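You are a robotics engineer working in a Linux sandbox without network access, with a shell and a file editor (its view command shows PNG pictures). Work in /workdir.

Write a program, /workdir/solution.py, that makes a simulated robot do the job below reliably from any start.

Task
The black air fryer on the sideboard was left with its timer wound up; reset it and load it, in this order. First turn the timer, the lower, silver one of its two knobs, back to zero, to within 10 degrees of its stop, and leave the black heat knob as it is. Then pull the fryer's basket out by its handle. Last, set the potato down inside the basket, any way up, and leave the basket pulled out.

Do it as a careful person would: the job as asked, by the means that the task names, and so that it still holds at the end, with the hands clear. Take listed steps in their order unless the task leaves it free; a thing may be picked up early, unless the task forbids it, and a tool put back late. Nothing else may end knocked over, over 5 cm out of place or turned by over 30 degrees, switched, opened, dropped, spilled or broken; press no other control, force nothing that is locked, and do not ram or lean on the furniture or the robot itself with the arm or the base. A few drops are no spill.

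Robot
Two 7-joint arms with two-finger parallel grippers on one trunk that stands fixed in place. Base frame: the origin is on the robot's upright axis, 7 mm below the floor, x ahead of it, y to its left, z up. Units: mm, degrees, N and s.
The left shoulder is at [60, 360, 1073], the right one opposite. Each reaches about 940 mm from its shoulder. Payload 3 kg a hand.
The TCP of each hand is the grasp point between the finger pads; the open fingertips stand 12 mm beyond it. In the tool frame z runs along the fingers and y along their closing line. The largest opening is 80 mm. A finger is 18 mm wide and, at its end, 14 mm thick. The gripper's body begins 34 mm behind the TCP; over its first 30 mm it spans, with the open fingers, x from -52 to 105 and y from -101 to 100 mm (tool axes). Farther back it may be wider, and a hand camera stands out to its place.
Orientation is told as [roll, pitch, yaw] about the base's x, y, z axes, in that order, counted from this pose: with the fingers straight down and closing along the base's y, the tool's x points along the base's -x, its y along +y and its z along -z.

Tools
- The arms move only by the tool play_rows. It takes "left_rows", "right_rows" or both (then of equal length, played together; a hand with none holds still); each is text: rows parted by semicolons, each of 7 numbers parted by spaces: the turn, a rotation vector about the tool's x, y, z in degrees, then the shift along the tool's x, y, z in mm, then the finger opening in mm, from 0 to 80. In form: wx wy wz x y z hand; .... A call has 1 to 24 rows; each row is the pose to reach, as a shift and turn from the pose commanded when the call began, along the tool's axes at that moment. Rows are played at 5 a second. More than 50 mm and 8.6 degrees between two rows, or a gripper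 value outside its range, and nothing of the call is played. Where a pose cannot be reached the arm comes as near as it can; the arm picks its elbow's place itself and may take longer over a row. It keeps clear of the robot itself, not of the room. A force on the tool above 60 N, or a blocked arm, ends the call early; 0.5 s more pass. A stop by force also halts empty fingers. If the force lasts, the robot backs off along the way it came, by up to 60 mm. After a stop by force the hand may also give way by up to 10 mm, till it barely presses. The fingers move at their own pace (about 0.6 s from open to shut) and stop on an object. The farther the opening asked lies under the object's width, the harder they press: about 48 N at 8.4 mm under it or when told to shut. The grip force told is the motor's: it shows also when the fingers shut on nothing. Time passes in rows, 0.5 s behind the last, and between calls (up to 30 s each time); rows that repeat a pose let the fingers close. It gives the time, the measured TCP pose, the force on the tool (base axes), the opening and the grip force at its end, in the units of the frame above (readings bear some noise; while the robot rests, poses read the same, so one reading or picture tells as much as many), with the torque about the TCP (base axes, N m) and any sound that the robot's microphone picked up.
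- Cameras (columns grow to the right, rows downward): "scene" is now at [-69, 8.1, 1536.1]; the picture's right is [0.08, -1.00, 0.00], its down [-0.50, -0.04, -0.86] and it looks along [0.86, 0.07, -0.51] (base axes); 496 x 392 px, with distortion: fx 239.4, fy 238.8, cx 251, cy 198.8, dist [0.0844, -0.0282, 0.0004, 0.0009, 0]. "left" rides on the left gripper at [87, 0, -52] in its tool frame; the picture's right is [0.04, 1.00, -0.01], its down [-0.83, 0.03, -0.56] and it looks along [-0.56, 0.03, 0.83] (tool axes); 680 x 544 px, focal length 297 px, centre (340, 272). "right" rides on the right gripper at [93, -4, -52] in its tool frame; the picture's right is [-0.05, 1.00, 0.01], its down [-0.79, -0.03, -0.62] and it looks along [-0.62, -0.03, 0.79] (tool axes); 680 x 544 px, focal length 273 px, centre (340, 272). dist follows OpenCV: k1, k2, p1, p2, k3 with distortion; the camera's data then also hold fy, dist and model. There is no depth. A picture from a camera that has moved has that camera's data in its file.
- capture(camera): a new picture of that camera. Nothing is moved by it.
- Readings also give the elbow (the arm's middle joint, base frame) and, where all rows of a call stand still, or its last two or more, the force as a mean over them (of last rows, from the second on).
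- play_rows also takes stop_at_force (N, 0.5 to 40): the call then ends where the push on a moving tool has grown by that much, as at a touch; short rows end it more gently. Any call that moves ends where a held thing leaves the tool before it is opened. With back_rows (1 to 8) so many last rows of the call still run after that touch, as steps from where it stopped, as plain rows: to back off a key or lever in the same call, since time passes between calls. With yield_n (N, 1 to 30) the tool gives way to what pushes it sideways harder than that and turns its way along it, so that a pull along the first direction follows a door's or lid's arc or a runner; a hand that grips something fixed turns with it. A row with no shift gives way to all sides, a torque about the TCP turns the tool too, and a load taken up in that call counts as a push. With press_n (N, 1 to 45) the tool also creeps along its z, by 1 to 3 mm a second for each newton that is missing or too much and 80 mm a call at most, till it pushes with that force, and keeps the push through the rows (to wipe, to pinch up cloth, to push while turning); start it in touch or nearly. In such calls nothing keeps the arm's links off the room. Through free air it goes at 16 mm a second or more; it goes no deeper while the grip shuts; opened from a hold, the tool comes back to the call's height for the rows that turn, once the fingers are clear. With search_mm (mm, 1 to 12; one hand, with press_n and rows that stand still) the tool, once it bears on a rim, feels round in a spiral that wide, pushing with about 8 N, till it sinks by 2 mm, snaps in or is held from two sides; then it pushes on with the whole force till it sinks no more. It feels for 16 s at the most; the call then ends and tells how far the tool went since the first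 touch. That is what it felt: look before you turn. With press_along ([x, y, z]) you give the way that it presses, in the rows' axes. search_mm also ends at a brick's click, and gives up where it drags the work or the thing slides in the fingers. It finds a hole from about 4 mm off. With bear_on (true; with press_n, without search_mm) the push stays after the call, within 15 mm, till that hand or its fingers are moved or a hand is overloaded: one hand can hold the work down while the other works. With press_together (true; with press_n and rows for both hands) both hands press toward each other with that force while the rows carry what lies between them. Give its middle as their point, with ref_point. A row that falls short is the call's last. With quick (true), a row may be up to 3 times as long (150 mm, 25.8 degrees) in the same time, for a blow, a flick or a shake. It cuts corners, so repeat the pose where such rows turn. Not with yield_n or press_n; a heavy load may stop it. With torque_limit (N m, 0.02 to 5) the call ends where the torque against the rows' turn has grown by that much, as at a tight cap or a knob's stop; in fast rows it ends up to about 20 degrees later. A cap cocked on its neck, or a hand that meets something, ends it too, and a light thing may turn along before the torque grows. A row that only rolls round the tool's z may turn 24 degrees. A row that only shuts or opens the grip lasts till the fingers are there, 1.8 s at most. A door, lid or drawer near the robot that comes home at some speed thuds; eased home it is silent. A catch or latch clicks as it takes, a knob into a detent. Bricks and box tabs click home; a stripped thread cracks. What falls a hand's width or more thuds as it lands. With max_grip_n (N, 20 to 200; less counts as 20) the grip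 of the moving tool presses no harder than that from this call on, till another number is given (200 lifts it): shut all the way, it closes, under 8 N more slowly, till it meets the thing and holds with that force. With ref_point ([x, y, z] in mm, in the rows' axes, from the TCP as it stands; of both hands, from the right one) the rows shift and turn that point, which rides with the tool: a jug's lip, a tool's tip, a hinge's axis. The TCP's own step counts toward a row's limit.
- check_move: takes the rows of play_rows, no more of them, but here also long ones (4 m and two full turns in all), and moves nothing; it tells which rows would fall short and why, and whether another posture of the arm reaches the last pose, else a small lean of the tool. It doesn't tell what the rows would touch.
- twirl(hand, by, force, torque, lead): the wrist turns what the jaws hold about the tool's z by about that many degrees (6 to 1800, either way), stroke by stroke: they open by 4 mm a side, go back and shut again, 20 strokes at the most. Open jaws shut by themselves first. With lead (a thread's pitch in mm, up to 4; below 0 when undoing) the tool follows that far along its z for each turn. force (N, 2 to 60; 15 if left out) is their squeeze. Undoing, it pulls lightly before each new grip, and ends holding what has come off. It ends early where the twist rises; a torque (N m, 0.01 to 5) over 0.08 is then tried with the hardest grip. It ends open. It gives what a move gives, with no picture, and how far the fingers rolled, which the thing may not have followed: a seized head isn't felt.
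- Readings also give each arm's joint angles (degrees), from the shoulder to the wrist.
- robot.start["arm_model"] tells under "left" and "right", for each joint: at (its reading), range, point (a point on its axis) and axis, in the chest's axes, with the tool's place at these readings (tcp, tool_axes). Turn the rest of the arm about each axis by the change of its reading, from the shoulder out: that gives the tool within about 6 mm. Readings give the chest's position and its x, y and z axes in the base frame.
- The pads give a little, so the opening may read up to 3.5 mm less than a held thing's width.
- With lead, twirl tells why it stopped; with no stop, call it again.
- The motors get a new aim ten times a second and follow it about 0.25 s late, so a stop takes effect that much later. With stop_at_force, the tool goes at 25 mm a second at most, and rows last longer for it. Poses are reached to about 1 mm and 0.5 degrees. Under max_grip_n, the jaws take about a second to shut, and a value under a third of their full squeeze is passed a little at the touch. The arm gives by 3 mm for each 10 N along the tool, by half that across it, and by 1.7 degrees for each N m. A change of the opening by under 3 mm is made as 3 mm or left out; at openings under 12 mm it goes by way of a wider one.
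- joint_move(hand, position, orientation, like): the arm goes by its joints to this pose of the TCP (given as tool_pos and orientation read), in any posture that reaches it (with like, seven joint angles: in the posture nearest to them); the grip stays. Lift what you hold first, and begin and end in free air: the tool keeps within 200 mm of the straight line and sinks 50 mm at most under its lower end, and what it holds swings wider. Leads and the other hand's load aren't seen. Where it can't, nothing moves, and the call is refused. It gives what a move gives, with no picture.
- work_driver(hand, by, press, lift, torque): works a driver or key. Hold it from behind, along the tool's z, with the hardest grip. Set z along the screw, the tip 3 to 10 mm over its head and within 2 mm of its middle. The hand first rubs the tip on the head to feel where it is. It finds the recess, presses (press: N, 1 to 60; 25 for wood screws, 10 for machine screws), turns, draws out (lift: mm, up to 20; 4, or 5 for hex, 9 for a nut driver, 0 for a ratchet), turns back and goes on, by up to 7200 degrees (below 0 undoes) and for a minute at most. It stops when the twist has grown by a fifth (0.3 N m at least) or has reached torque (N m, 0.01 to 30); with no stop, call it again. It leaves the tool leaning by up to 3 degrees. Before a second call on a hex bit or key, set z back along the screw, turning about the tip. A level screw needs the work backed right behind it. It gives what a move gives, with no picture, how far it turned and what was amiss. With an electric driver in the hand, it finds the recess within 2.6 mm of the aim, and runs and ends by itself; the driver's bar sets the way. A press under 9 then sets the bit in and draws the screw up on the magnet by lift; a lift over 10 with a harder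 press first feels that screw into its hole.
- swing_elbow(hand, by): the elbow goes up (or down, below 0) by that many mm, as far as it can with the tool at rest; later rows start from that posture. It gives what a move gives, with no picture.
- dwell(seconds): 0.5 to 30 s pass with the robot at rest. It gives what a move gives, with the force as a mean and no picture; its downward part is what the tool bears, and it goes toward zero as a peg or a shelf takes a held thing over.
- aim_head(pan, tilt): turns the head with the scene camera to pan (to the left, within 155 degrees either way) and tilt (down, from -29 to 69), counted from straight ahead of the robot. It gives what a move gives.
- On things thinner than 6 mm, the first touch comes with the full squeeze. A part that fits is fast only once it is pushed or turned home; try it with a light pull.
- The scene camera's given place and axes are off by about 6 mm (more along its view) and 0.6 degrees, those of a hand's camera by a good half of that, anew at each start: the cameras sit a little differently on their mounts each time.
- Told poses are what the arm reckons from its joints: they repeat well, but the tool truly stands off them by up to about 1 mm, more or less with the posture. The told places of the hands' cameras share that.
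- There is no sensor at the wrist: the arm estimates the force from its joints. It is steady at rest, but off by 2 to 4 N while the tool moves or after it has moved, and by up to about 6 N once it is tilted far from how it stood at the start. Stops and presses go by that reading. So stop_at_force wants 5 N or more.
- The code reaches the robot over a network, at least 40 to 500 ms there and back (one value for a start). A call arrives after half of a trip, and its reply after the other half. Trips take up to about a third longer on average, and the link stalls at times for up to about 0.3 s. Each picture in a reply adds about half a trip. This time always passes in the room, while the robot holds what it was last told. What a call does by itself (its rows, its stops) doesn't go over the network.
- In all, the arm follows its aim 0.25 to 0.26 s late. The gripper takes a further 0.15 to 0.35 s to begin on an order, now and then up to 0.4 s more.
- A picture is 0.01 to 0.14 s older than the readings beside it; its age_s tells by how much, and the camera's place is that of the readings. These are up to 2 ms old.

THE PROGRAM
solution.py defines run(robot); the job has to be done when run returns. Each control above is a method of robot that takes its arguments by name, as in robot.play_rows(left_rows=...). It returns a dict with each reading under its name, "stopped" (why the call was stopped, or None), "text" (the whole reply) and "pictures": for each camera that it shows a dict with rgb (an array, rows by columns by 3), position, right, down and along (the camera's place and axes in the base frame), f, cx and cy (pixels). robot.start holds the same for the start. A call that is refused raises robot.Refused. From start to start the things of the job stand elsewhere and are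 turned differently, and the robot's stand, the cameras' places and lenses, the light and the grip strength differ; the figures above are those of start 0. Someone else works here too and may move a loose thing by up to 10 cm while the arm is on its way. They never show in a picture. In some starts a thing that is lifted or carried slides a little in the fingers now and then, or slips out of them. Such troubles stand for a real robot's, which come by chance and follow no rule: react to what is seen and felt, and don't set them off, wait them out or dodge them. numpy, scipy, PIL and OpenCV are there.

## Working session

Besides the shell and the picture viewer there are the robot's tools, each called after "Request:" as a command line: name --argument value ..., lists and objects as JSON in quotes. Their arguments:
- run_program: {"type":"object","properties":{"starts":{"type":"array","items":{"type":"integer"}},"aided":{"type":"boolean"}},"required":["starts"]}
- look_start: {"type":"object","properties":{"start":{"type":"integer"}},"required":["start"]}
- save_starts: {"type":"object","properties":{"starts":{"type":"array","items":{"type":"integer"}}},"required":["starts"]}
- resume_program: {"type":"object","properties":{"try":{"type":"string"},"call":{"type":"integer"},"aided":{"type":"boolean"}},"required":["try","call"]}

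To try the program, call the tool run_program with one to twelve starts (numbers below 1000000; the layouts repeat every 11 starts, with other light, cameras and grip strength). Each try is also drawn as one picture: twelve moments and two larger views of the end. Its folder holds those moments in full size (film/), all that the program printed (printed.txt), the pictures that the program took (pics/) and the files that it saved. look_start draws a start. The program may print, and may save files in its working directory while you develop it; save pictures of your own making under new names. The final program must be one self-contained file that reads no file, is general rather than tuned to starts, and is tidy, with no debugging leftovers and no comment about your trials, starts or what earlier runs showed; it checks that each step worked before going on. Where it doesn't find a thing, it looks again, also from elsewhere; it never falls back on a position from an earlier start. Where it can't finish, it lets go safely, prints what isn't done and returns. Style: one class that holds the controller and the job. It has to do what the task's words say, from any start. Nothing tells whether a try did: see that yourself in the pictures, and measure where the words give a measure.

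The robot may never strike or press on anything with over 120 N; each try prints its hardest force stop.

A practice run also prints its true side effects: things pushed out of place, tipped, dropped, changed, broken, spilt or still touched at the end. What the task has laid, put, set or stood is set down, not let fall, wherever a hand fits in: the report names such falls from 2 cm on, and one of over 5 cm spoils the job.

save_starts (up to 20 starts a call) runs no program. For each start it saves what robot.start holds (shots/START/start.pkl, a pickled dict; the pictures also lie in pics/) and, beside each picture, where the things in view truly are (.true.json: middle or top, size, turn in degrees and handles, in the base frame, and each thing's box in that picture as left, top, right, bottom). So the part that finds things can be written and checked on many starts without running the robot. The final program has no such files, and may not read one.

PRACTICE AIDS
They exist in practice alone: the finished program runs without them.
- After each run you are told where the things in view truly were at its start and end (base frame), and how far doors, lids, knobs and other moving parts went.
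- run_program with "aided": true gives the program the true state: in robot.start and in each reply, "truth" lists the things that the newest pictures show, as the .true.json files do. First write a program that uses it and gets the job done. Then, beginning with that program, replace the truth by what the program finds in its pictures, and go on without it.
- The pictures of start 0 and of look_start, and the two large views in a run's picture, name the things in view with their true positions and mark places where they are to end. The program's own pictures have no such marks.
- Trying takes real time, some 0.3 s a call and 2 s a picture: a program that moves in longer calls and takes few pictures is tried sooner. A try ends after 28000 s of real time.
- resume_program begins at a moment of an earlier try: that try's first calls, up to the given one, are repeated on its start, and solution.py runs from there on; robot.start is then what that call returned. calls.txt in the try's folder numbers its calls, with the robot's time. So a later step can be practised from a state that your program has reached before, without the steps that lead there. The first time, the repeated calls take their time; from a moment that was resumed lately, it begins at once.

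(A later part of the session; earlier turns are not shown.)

View /workdir/m.png

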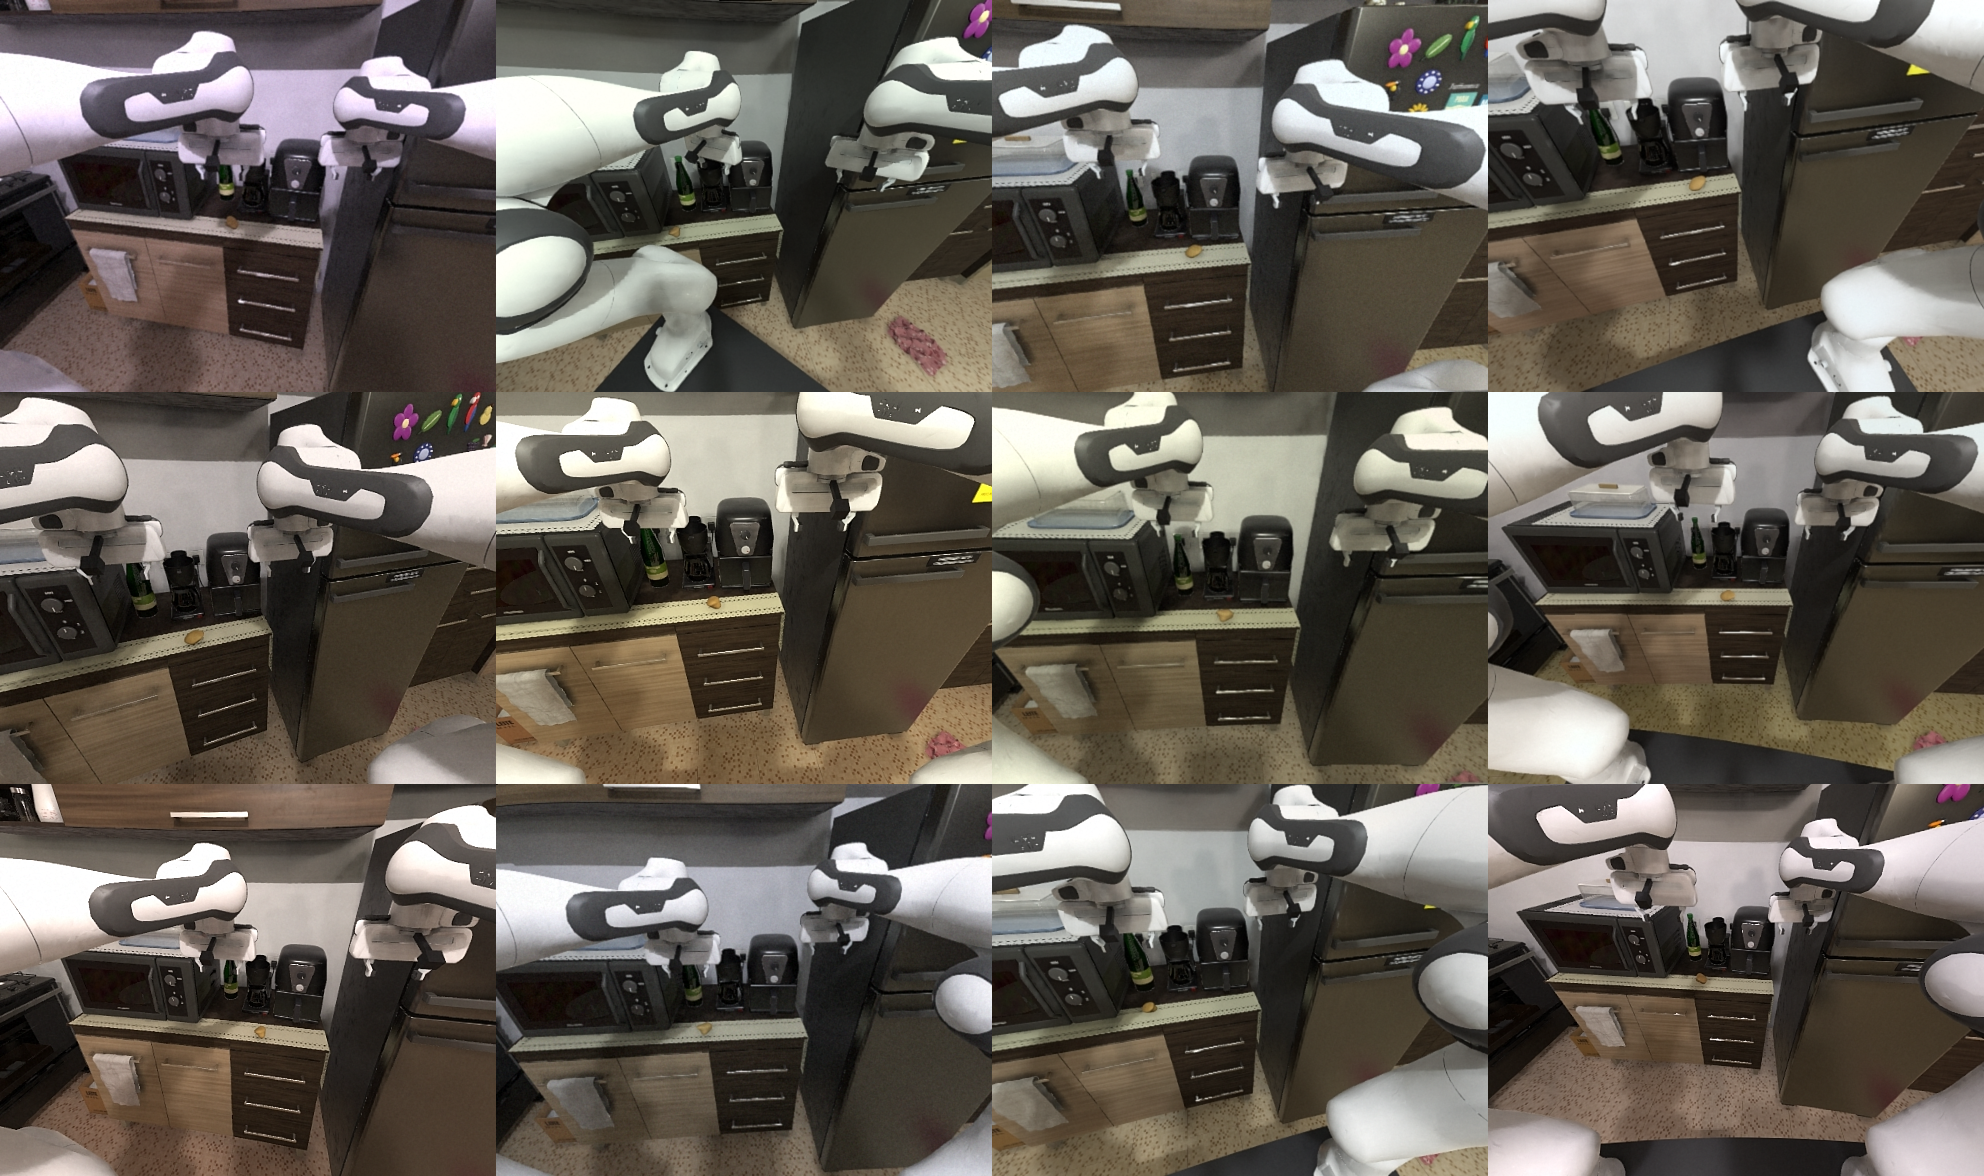

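View /workdir/m2.png

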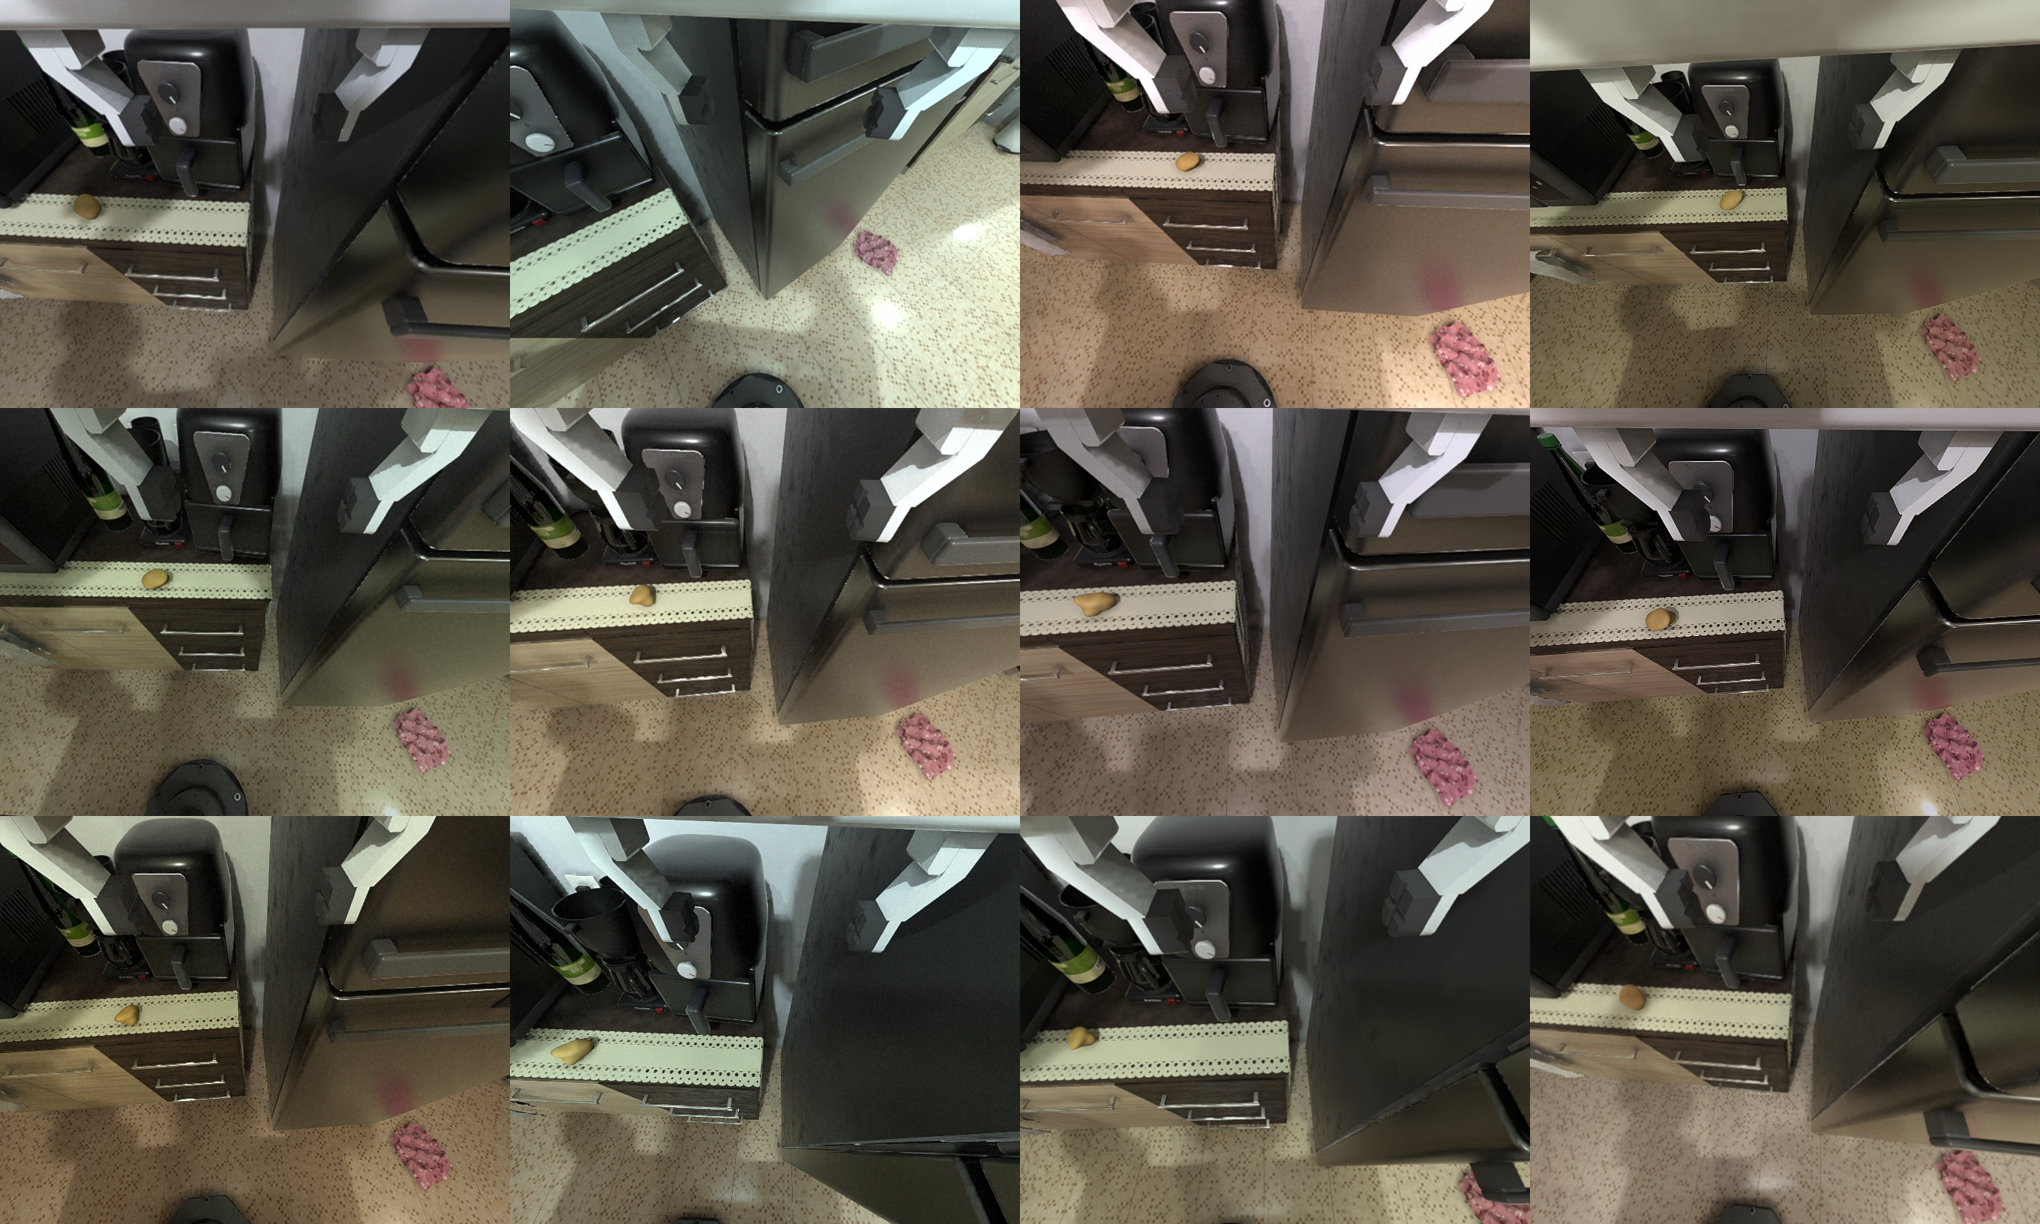

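```bash
cd /workdir; cat > tr.py <<'E'
import json,pickle,glob,numpy as np
def truth(s):
    T={}
    for f in glob.glob(f'/workdir/shots/{s}/pics/*.true.json'):
        for t in json.load(open(f))['things']: T[t['name']]=t
    return T
def start(s): return pickle.load(open(f'/workdir/shots/{s}/start.pkl','rb'))
if __name__=='__main__':
  import sys
  for s in range(int(sys.argv[1]),int(sys.argv[2])):
    T=truth(s); d=start(s)
    t=T.get('air fryer timer',{});b=T.get('air fryer basket',{});h=T.get('air fryer heat dial',{});p=T.get('potato')
    print(s,'T',t.get('centre'),t.get('axis'),t.get('now'),'H',h.get('centre'),h.get('now'),'B',b.get('centre'),b.get('handles'),b.get('now'))
    print('    P',p and (p['centre'],p['size'],p['yaw'],p['tilt'],p['foot_top_z']), T.get('freezer door',{}).get('pivot'), T.get('freezer door',{}).get('centre'))
    print('    ',d['left_tool_pos'],d['right_tool_pos'],d['head pan, tilt'],[(d['pictures'][c]['f'],d['pictures'][c]['rgb'].shape[:2]) for c in ('scene','left','right')])
E
python3 tr.py 7 20; python3 - <<'E'
import sys; sys.path.insert(0,'/workdir')
from tr import *
for k,v in {**truth(5),**{}}.items(): print(v)
print()
for k,v in truth(6).items(): print(v)
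E
```

```text
7 T [823.0, -35.0, 1080.0] [1.0, 0.03, 0.0] 118.9 H [826.0, -35.0, 1140.0] 150.0 B [894.0, -33.0, 955.0] [[788.0, -36.0, 960.0]] 0.0
    P ([701.0, 134.0, 885.0], [59.0, 81.0, 47.0], -176.0, 20, [847.0, 922.0]) None None
     [453.4, 172.4, 1353.9] [542.8, -191.2, 1278.7] [7.0, 36.8] [(202.8, (392, 496)), (263.3, (544, 680)), (270.0, (544, 680))]
8 T [795.0, -83.0, 1079.0] [1.0, -0.07, 0.0] 119.0 H None None B [866.0, -87.0, 954.0] [[760.0, -80.0, 959.0]] 0.0
    P ([697.0, 79.0, 883.0], [53.0, 72.0, 45.0], 82.0, 21, [848.0, 918.0]) [494.0, -932.0, 4.0] [512.0, -638.0, 1425.0]
     [450.7, 179.6, 1301.5] [420.7, -241.1, 1336.1] [9.7, 26.4] [(211.0, (392, 496)), (316.8, (544, 680)), (297.5, (544, 680))]
9 T [785.0, -126.0, 1076.0] [1.0, -0.05, 0.0] 118.9 H [788.0, -127.0, 1136.0] 150.0 B [856.0, -130.0, 950.0] [[750.0, -125.0, 956.0]] 0.0
    P ([694.0, 186.0, 881.0], [55.0, 75.0, 48.0], 57.0, 22, [843.0, 919.0]) None None
     [520.5, 169.9, 1243.6] [617.4, -275.8, 1266.6] [-2.1, 30.3] [(219.1, (392, 496)), (267.6, (544, 680)), (254.7, (544, 680))]
10 T [758.0, -167.0, 1069.0] [0.99, -0.1, 0.0] 118.9 H [761.0, -167.0, 1129.0] 150.0 B [829.0, -174.0, 944.0] [[723.0, -163.0, 949.0]] 0.0
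    P ([716.0, 184.0, 873.0], [52.0, 72.0, 44.0], 138.0, 23, [838.0, 908.0]) [426.0, -1005.0, -5.0] [455.0, -711.0, 1415.0]
     [471.4, 114.8, 1282.6] [517.6, -288.2, 1282.5] [-14.0, 37.0] [(214.4, (392, 496)), (303.5, (544, 680)), (309.2, (544, 680))]
11 T [866.0, -90.0, 1082.0] [0.99, -0.16, 0.0] 118.9 H [869.0, -91.0, 1142.0] 150.0 B [936.0, -102.0, 956.0] [[831.0, -84.0, 962.0]] 0.0
    P ([822.0, 184.0, 885.0], [55.0, 75.0, 42.0], -41.0, 12, [855.0, 914.0]) [482.0, -905.0, 7.0] [529.0, -614.0, 1427.0]
     [490.2, 200.3, 1341.6] [599.6, -217.7, 1261.4] [0.0, 36.1] [(189.7, (392, 496)), (277.2, (544, 680)), (275.5, (544, 680))]
12 T [627.0, 427.0, 1068.0] [0.8, 0.6, 0.0] 118.9 H [630.0, 429.0, 1128.0] 150.0 B [685.0, 470.0, 942.0] [[599.0, 406.0, 948.0]] 0.0
    P ([295.0, 674.0, 871.0], [53.0, 72.0, 43.0], 128.0, 22, [836.0, 906.0]) None None
     [436.2, 485.3, 1237.8] [404.1, 73.2, 1293.9] [43.9, 41.9] [(184.1, (392, 496)), (294.3, (544, 680)), (268.3, (544, 680))]
13 T [789.0, -129.0, 1068.0] [0.99, -0.14, 0.0] 118.9 H [793.0, -129.0, 1128.0] 150.0 B [860.0, -139.0, 943.0] [[755.0, -124.0, 948.0]] 0.0
    P ([724.0, -29.0, 872.0], [56.0, 77.0, 45.0], -173.0, 12, [840.0, 904.0]) [427.0, -954.0, -7.0] [466.0, -662.0, 1413.0]
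     [604.4, 177.5, 1241.5] [416.4, -248.8, 1313.7] [-22.6, 41.3] [(226.3, (392, 496)), (308.2, (544, 680)), (277.9, (544, 680))]
14 T [795.0, -127.0, 1079.0] [0.99, -0.13, 0.0] 118.9 H [799.0, -127.0, 1139.0] 150.0 B [866.0, -136.0, 953.0] [[761.0, -122.0, 959.0]] 0.0
    P ([723.0, -83.0, 882.0], [60.0, 82.0, 43.0], -141.0, 11, [851.0, 913.0]) [442.0, -956.0, 4.0] [478.0, -663.0, 1424.0]
     [478.3, 81.4, 1337.3] [416.6, -248.7, 1322.5] [2.3, 37.7] [(254.8, (392, 496)), (292.2, (544, 680)), (269.8, (544, 680))]
15 T [810.0, -124.0, 1072.0] [1.0, -0.03, 0.0] 119.0 H [814.0, -124.0, 1132.0] 150.0 B [882.0, -127.0, 947.0] [[775.0, -123.0, 952.0]] 0.0
    P ([703.0, 72.0, 877.0], [61.0, 83.0, 46.0], -169.0, 18, [840.0, 914.0]) None None
     [466.5, 134.3, 1274.4] [414.0, -253.8, 1251.6] [-4.4, 42.1] [(256.7, (392, 496)), (308.1, (544, 680)), (250.1, (544, 680))]
16 T [814.0, -2.0, 1072.0] [1.0, 0.05, 0.0] 118.9 H [817.0, -1.0, 1132.0] 150.0 B [885.0, 2.0, 946.0] [[779.0, -3.0, 952.0]] 0.0
    P ([724.0, 134.0, 877.0], [56.0, 76.0, 49.0], 106.0, 22, [838.0, 916.0]) None None
     [512.4, 269.4, 1314.1] [466.5, -134.0, 1268.7] [1.0, 41.3] [(242.3, (392, 496)), (293.6, (544, 680)), (292.8, (544, 680))]
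17 T [833.0, -68.0, 1083.0] [1.0, 0.01, 0.0] 118.9 H None None B [905.0, -67.0, 958.0] [[798.0, -69.0, 963.0]] 0.0
    P ([739.0, 96.0, 888.0], [57.0, 77.0, 49.0], 35.0, 21, [850.0, 927.0]) None None
     [447.5, 187.3, 1344.4] [423.2, -237.7, 1313.0] [12.6, 36.4] [(197.0, (392, 496)), (262.0, (544, 680)), (263.0, (544, 680))]
18 T [823.0, -35.0, 1080.0] [1.0, 0.03, 0.0] 119.0 H [826.0, -35.0, 1140.0] 150.0 B [894.0, -33.0, 955.0] [[788.0, -36.0, 960.0]] 0.0
    P ([705.0, 135.0, 885.0], [59.0, 81.0, 47.0], -176.0, 12, [852.0, 918.0]) None None
     [525.7, 260.2, 1255.6] [450.5, -180.2, 1264.5] [-9.5, 41.5] [(230.8, (392, 496)), (262.0, (544, 680)), (252.5, (544, 680))]
19 T [795.0, -83.0, 1079.0] [1.0, -0.06, 0.0] 118.9 H [799.0, -83.0, 1139.0] 150.0 B [867.0, -87.0, 954.0] [[760.0, -80.0, 959.0]] 0.0
    P ([699.0, 80.0, 883.0], [53.0, 72.0, 45.0], 80.0, 22, [847.0, 919.0]) None None
     [468.0, 126.7, 1324.9] [442.4, -198.4, 1282.2] [9.1, 29.1] [(228.1, (392, 496)), (300.6, (544, 680)), (306.5, (544, 680))]
{'name': 'air fryer timer', 'centre': [814.0, -2.0, 1072.0], 'handles': [[810.0, -2.0, 1072.0]], 'moves': 'turns', 'axis': [1.0, 0.05, 0.0], 'pivot': [826.0, -1.0, 1072.0], 'now': 118.9, 'shut_open': [0.0, 270.0], 'box': [138, 379, 168, 404]}
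{'name': 'air fryer basket', 'centre': [885.0, 2.0, 946.0], 'handles': [[779.0, -3.0, 952.0]], 'moves': 'slides', 'axis': [-1.0, -0.05, 0.0], 'now': 0.0, 'shut_open': [0.0, 200.0], 'box': [106, 288, 278, 391]}
{'name': 'potato', 'centre': [725.0, 132.0, 877.0], 'size': [56.0, 76.0, 49.0], 'yaw': 108.0, 'tilt': 22, 'foot_top_z': [838.0, 916.0], 'box': [268, 242, 305, 279]}
{'name': 'microwave power dial', 'centre': [647.0, 543.0, 1115.0], 'handles': [[644.0, 543.0, 1115.0]], 'moves': 'turns', 'axis': [0.99, 0.12, 0.0], 'pivot': [659.0, 545.0, 1115.0], 'now': 180.0, 'shut_open': [0.0, 180.0]}
{'name': 'air fryer heat dial', 'centre': [817.0, -1.0, 1132.0], 'handles': [[814.0, -2.0, 1132.0]], 'moves': 'turns', 'axis': [1.0, 0.05, 0.0], 'pivot': [830.0, -1.0, 1132.0], 'now': 150.0, 'shut_open': [0.0, 180.0], 'box': [103, 423, 140, 452]}
{'name': 'soda bottle cap', 'centre': [900.0, 399.0, 1175.0], 'size': [35.0, 35.0, 17.0], 'yaw': -88.0, 'tilt': 0, 'foot_top_z': [1167.0, 1183.0], 'box': [461, 539, 493, 544]}
{'name': 'microwave timer', 'centre': [647.0, 543.0, 1007.0], 'handles': [[644.0, 543.0, 1007.0]], 'moves': 'turns', 'axis': [0.99, 0.12, 0.0], 'pivot': [659.0, 545.0, 1007.0], 'now': 0.0, 'shut_open': [0.0, 240.0], 'box': [609, 271, 669, 304]}
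{'name': 'filter basket', 'centre': [899.0, 217.0, 1072.0], 'size': [128.0, 146.0, 100.0], 'yaw': -83.0, 'tilt': 0, 'foot_top_z': [1022.0, 1122.0], 'box': [272, 399, 372, 509]}
{'name': 'memo magnet', 'centre': [563.0, -587.0, 1362.0], 'size': [70.0, 84.0, 3.0], 'yaw': -83.0, 'tilt': 90, 'foot_top_z': [1320.0, 1404.0]}
{'name': 'lace runner', 'centre': [689.0, 358.0, 835.0], 'corners': [[814.0, -141.0, 833.0], [671.0, 1069.0, 857.0], [542.0, 1054.0, 857.0], [685.0, -156.0, 833.0]], 'top_z': 857.0, 'own_corners': [[542.0, 1054.0, 857.0], [684.0, -155.0, 614.0], [814.0, -140.0, 614.0], [671.0, 1069.0, 857.0]], 'lies_open': 0.92, 'box': [114, 175, 680, 285]}

{'name': 'air fryer timer', 'centre': [833.0, -68.0, 1083.0], 'handles': [[830.0, -68.0, 1083.0]], 'moves': 'turns', 'axis': [1.0, 0.01, 0.0], 'pivot': [846.0, -68.0, 1083.0], 'now': 118.9, 'shut_open': [0.0, 270.0], 'box': [159, 335, 185, 356]}
{'name': 'air fryer basket', 'centre': [905.0, -67.0, 958.0], 'handles': [[798.0, -69.0, 963.0]], 'moves': 'slides', 'axis': [-1.0, -0.01, 0.0], 'now': 0.0, 'shut_open': [0.0, 200.0], 'box': [130, 257, 279, 344]}
{'name': 'potato', 'centre': [736.0, 98.0, 889.0], 'size': [57.0, 77.0, 49.0], 'yaw': 34.0, 'tilt': 22, 'foot_top_z': [850.0, 927.0], 'box': [279, 201, 319, 237]}
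{'name': 'toucan magnet', 'centre': [545.0, -475.0, 1514.0], 'size': [35.0, 42.0, 8.0], 'yaw': -85.0, 'tilt': 90, 'foot_top_z': [1492.0, 1535.0]}
{'name': 'microwave power dial', 'centre': [686.0, 483.0, 1126.0], 'handles': [[683.0, 482.0, 1126.0]], 'moves': 'turns', 'axis': [1.0, 0.08, 0.0], 'pivot': [699.0, 484.0, 1126.0], 'now': 180.0, 'shut_open': [0.0, 180.0], 'box': [629, 271, 680, 311]}
{'name': 'flower magnet', 'centre': [545.0, -469.0, 1590.0], 'size': [63.0, 65.0, 7.0], 'yaw': -85.0, 'tilt': 90, 'foot_top_z': [1557.0, 1623.0]}
{'name': 'soda bottle cap', 'centre': [935.0, 314.0, 1154.0], 'size': [31.0, 31.0, 15.0], 'yaw': -80.0, 'tilt': 0, 'foot_top_z': [1147.0, 1162.0], 'box': [426, 427, 451, 448]}
{'name': 'freezer door', 'centre': [594.0, -643.0, 1429.0], 'handles': [[532.0, -510.0, 1256.0]], 'moves': 'turns', 'axis': [0.0, 0.0, 1.0], 'pivot': [599.0, -938.0, 8.0], 'now': 0.0, 'shut_open': [0.0, 100.0]}
{'name': 'air fryer heat dial', 'centre': [837.0, -68.0, 1143.0], 'handles': [[834.0, -68.0, 1143.0]], 'moves': 'turns', 'axis': [1.0, 0.01, 0.0], 'pivot': [850.0, -68.0, 1143.0], 'now': 150.0, 'shut_open': [0.0, 180.0], 'box': [134, 370, 167, 398]}
{'name': 'microwave timer', 'centre': [686.0, 483.0, 1018.0], 'handles': [[683.0, 482.0, 1018.0]], 'moves': 'turns', 'axis': [1.0, 0.08, 0.0], 'pivot': [699.0, 484.0, 1018.0], 'now': 0.0, 'shut_open': [0.0, 240.0], 'box': [567, 218, 618, 246]}
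{'name': 'filter basket', 'centre': [927.0, 147.0, 1083.0], 'size': [128.0, 146.0, 100.0], 'yaw': -85.0, 'tilt': 0, 'foot_top_z': [1033.0, 1134.0], 'box': [280, 349, 365, 439]}
```

Request:
look_start --start 1

```text
t: 0.0
left_tool_pos: [357.5, 435.0, 1251.4]
left_orientation: [0.0, 0.0, 0.0]
left_contact_force: [0.0, 0.0, 0.0]
left_wrist_torque: [0.0, 0.0, 0.0]
left_gripper_width: 80.0
left_finger_force: 0.1
left_joint angles: [-3.2, -44.5, -6.8, 131.3, -4.8, 93.1, -8.3]
left_elbow: [-104.0, 361.0, 1356.0]
right_tool_pos: [484.2, 12.4, 1252.5]
right_orientation: [0.0, 0.1, 0.0]
right_contact_force: [0.0, 0.0, 0.0]
right_wrist_torque: [0.0, 0.0, 0.0]
right_gripper_width: 80.0
right_finger_force: 0.2
right_joint angles: [36.0, 1.4, 5.3, 90.0, -0.1, 88.6, 41.4]
right_elbow: [128.0, -301.0, 1387.3]
chest position: [0.2, 0.0, 1072.9]
chest axes: [[1.0, 0.0001, 0.0], [-0.0001, 1.0, 0.0], [0.0, 0.0, 1.0]]
head pan, tilt: [32.0, 36.6]
pictures: runs/002_start1/pics/000_scene.png, runs/002_start1/pics/000_right.png, runs/002_start1/pics/000_left.png
```

View /workdir/runs/002_start1/pics/000_left.png

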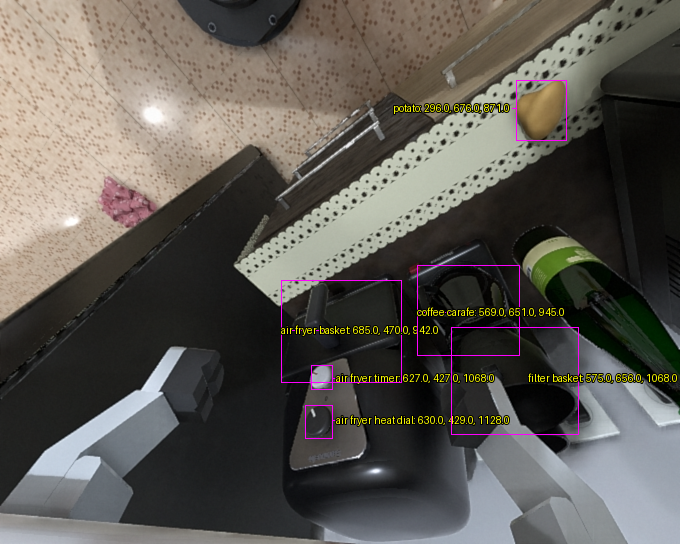

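```bash
cd /workdir; python3 -c "
from PIL import Image
ims=[Image.open(f'/workdir/shots/{s}/pics/000_left.png').rotate(180) for s in range(12)]
W=Image.new('RGB',(680*4,544*3))
for i,m in enumerate(ims): W.paste(m,(i%4*680,i//4*544))
W.resize((2040,1224)).save('/workdir/m2.png')
"
```

```text
(no output)
```

View /workdir/m2.png

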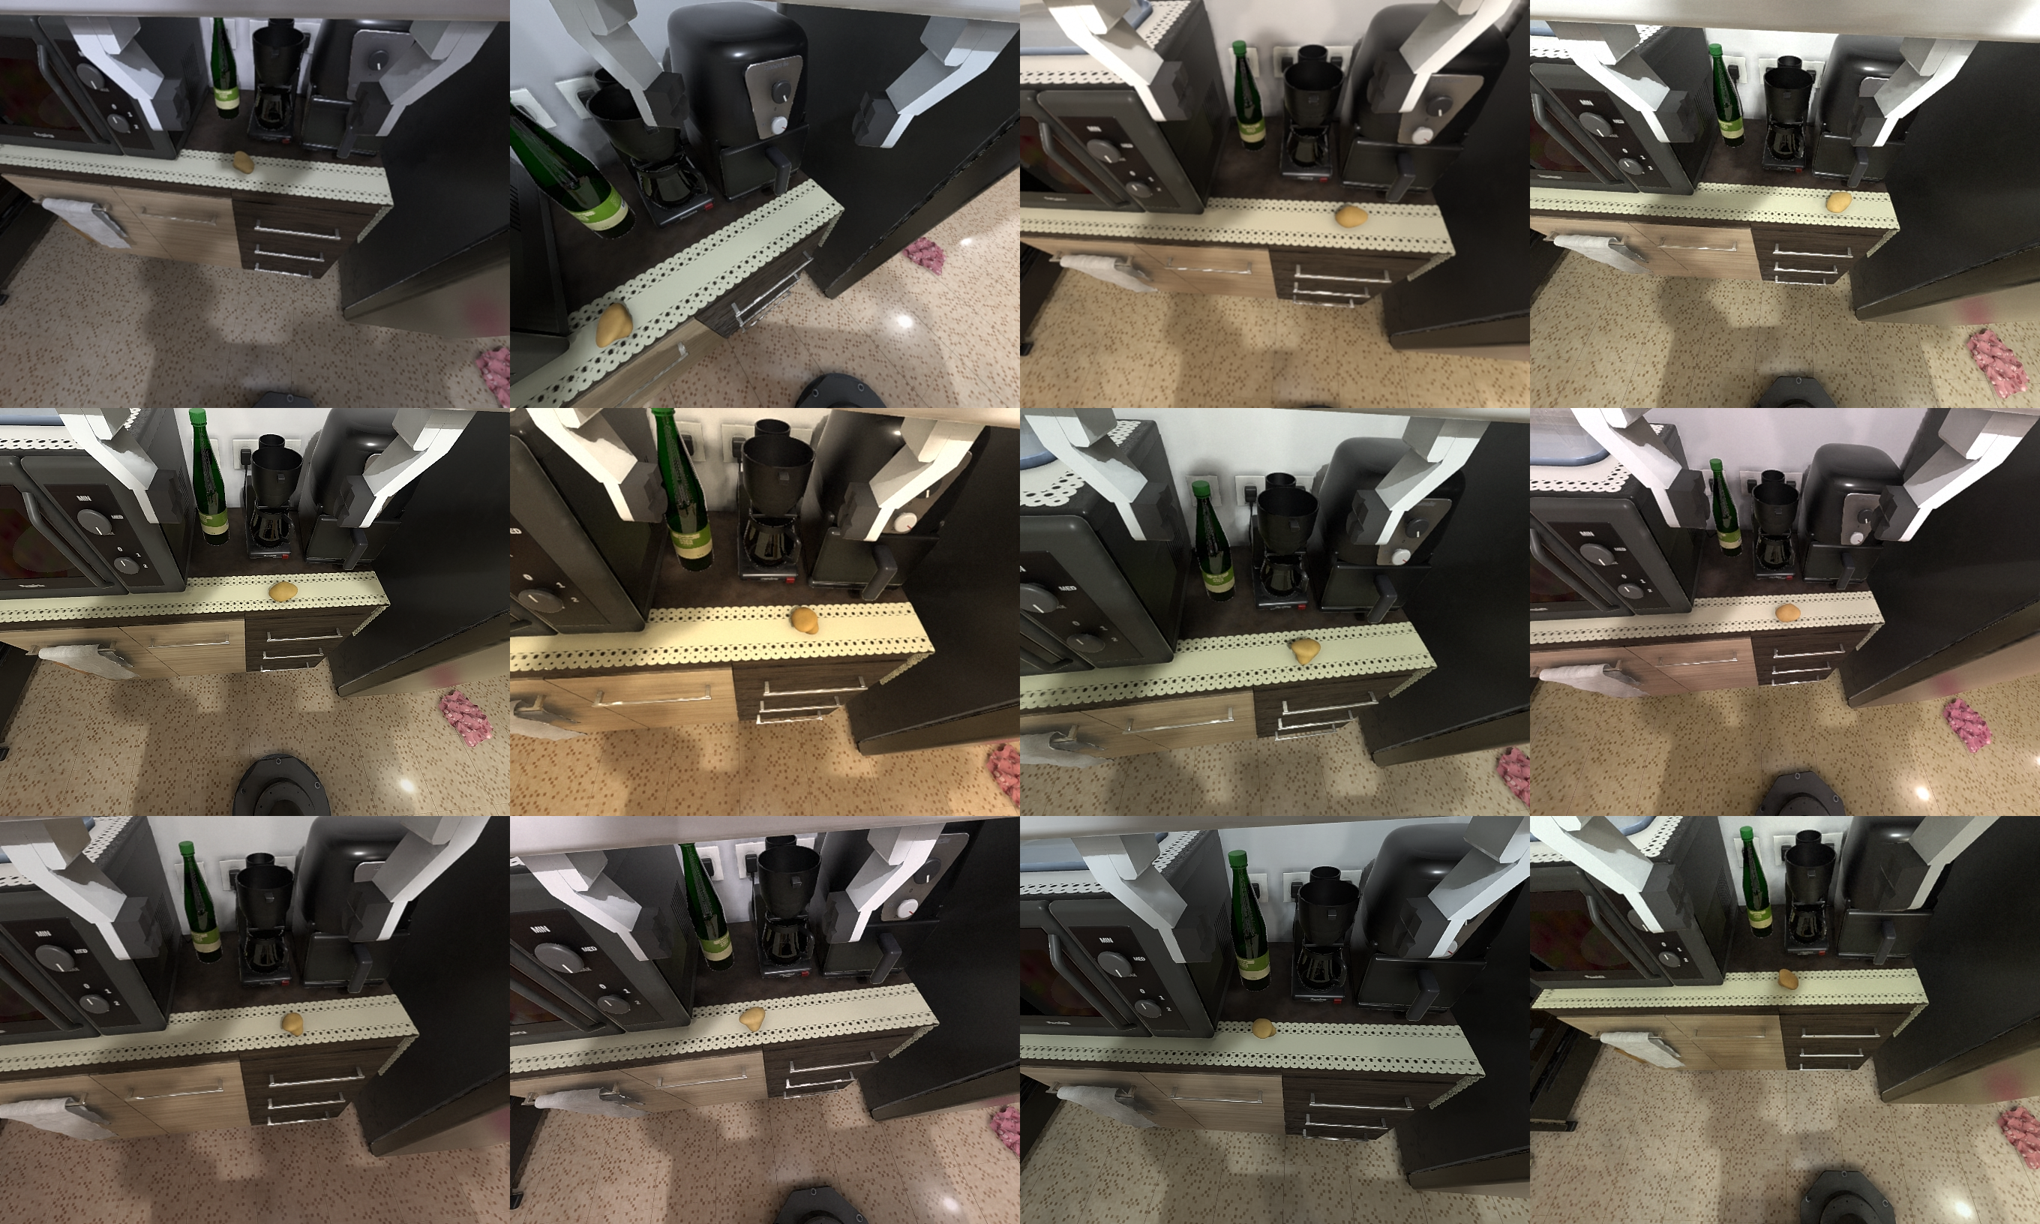

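```bash
mkdir -p /workdir/dev; cd /workdir; cat > dev/base.py <<'E'
import pickle, json
import numpy as np
from scipy.spatial.transform import Rotation as Rot
R0=np.diag([-1.,1,-1]); UP=np.array([0,0,1.])
def unit(v): v=np.asarray(v,float); return v/np.linalg.norm(v)
def rot(axis,deg): return Rot.from_rotvec(unit(axis)*np.radians(deg)).as_matrix()
def frame(z,x):
    z=unit(z); x=unit(np.asarray(x,float)-z*np.dot(x,z)); return np.column_stack([x,np.cross(z,x),z])
class Arm:
    def __init__(s,st,h):
        m=st['arm_model'][h]; C=np.array(st['chest axes']).T; c=np.array(st['chest position'])
        s.at=np.array(m['at']); s.lim=np.array(m['range']); s.pt=np.array(m['point'])@C.T+c
        s.ax=np.array([unit(C@a) for a in m['axis']]); s.tcp=C@m['tcp']+c; s.R=C@np.array(m['tool_axes']).T
        s.K=[np.cross(np.eye(3),a) for a in s.ax]
    def fk(s,q):
        R=np.eye(3); t=np.zeros(3); P=[];A=[]
        for i,d in enumerate(np.radians(q-s.at)):
            p=R@s.pt[i]+t; P.append(p); A.append(R@s.ax[i]); K=s.K[i]
            R=R@(np.eye(3)+np.sin(d)*K+(1-np.cos(d))*K@K); t=p-R@s.pt[i]
        return R@s.tcp+t,R@s.R,np.array(P),np.array(A)
    def ik(s,p,R,q0,n=60,margin=3):
        q=np.array(q0,float)
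        for i in range(n):
            p1,R1,P,A=s.fk(q)
            e=np.r_[(p-p1)/300,Rot.from_matrix(R@R1.T).as_rotvec()]
            if np.abs(e).max()<1e-3: return q
            J=np.vstack([np.cross(A,p1-P).T/300,A.T])
            d=np.degrees(J.T@np.linalg.solve(J@J.T+1e-3*np.eye(6),e)); d*=min(1,20/np.abs(d).max())
            q=np.clip(q+d,s.lim[:,0]+margin,s.lim[:,1]-margin)
        return None
class Dev:
    def __init__(s,robot):
        s.r=robot; s.st=dict(robot.start); s.n=0; s.grip={h:80 for h in('left','right')}; s.T={}
        s.upd(robot.start)
    def upd(s,r):
        s.st.update(r)
        for t in r.get('truth',[]) if isinstance(r.get('truth',[]),list) else r['truth'].get('things',[]): s.T[t['name']]=t
        return r
    def pose(s,h): return np.array(s.st[h+'_tool_pos']),Rot.from_euler('xyz',s.st[h+'_orientation'],degrees=True).as_matrix()@R0
    def show(s,h,tag=''):
        print(tag,'t',s.st['t'],h,s.st[h+'_tool_pos'],'F',s.st[h+'_contact_force'],'M',s.st[h+'_wrist_torque'],'w',s.st[h+'_gripper_width'],s.st[h+'_finger_force'],'q',s.st[h+'_joint angles'],'el',s.st[h+'_elbow'],s.st['stopped'])
    def move(s,h,p,R=None,grip=None,mm=45,deg=8,hold=0,**kw):
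        if grip is not None: s.grip[h]=grip
        if R is None: R=s.pose(h)[1]
        while True:
            p0,Ra=s.pose(h); d=Ra.T@(p-p0); w=Rot.from_matrix(Ra.T@R).as_rotvec(degrees=True)
            n=max(1,int(np.ceil(max(np.linalg.norm(d)/mm,np.linalg.norm(w)/deg))))
            fs=([k/n for k in range(1,n+1)]+[1]*hold)[:24]
            rows=';'.join(' '.join(f'{v:.2f}' for v in [*(w*f),*(d*f),s.grip[h]]) for f in fs)
            r=s.upd(s.r.play_rows(**{h+'_rows':rows},**kw))
            if r['stopped'] or n<=24: return r
    def jm(s,h,p,R,like=None):
        o=Rot.from_matrix(R@R0.T).as_euler('xyz',degrees=True)
        kw={} if like is None else {'like':[float(v) for v in like]}
        return s.upd(s.r.joint_move(hand=h,position=[float(v) for v in p],orientation=[float(v) for v in o],**kw))
    def cap(s,c,name=None):
        r=s.upd(s.r.capture(camera=c)); s.n+=1
        pickle.dump(dict(pic=r['pictures'][c],T=dict(s.T),st={k:v for k,v in s.st.items() if k!='pictures'}),open(f'c{s.n:02d}_{name or c}.pkl','wb'))
        return r['pictures'][c]
E
cat > dev/t1.py <<'E'
import sys; sys.path[:0]=['/workdir','/workdir/dev']
from base import *; from tr import *
np.set_printoptions(precision=0,suppress=True,linewidth=150)
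for s in (0,1,10):
    st=start(s);T=truth(s); t=T['air fryer timer']; a=unit(t['axis']); c=np.array(t['centre'])
    for h in('left','right'):
        A=Arm(st,h); q=A.at
        for back in(0,150,250):
            q1=A.ik(c-a*back,frame(a,-UP),q,200)
            if q1 is None: print(s,h,back,None); continue
            print(s,h,back,q1,A.fk(q1)[2][3],A.fk(q1)[2][5])
E
python3 dev/t1.py
```

```text
0 left 0 [  11.   64.   40.   51. -148.   36.  116.] [ 355.  247. 1156.] [ 674.   21. 1121.]
0 left 150 [ -19.   55.   71.  104. -159.   65.  116.] [ 345.  375. 1233.] [ 526.   45. 1121.]
0 left 250 [ -30.   54.   82.  124. -158.   78.  116.] [ 328.  418. 1251.] [ 427.   61. 1121.]
0 right 0 [ -17.   55.   57.   84. -152.   60.  116.] [ 353. -375. 1216.] [ 649. -135. 1121.]
0 right 150 [ -33.   53.   77.  117. -153.   82.  116.] [ 324. -437. 1250.] [ 501. -111. 1121.]
0 right 250 [ -38.   54.   87.  133. -151.   96.  116.] [ 314. -453. 1255.] [ 402.  -95. 1121.]
1 left 0 None
1 left 150 [-61. -89.  95. 169.  15. -13.  79.] [ -22.   44. 1074.] [ 290.  282. 1052.]
1 left 250 None
1 right 0 None
1 right 150 None
1 right 250 None
10 left 0 [  11.   57.   50.   74. -147.   60.  116.] [ 338.  243. 1199.] [ 560.  -68. 1108.]
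10 left 150 [  -6.   54.   71.  109. -151.   85.  116.] [ 338.  311. 1237.] [ 411.  -52. 1108.]
10 left 250 [ -10.   55.   81.  125. -150.   99.  116.] [ 338.  326. 1242.] [ 311.  -42. 1108.]
10 right 0 None
10 right 150 None
10 right 250 [-53. -82.  96. 161.  20. -30.  71.] [ -64.  -60. 1107.] [ 295. -204. 1041.]
```

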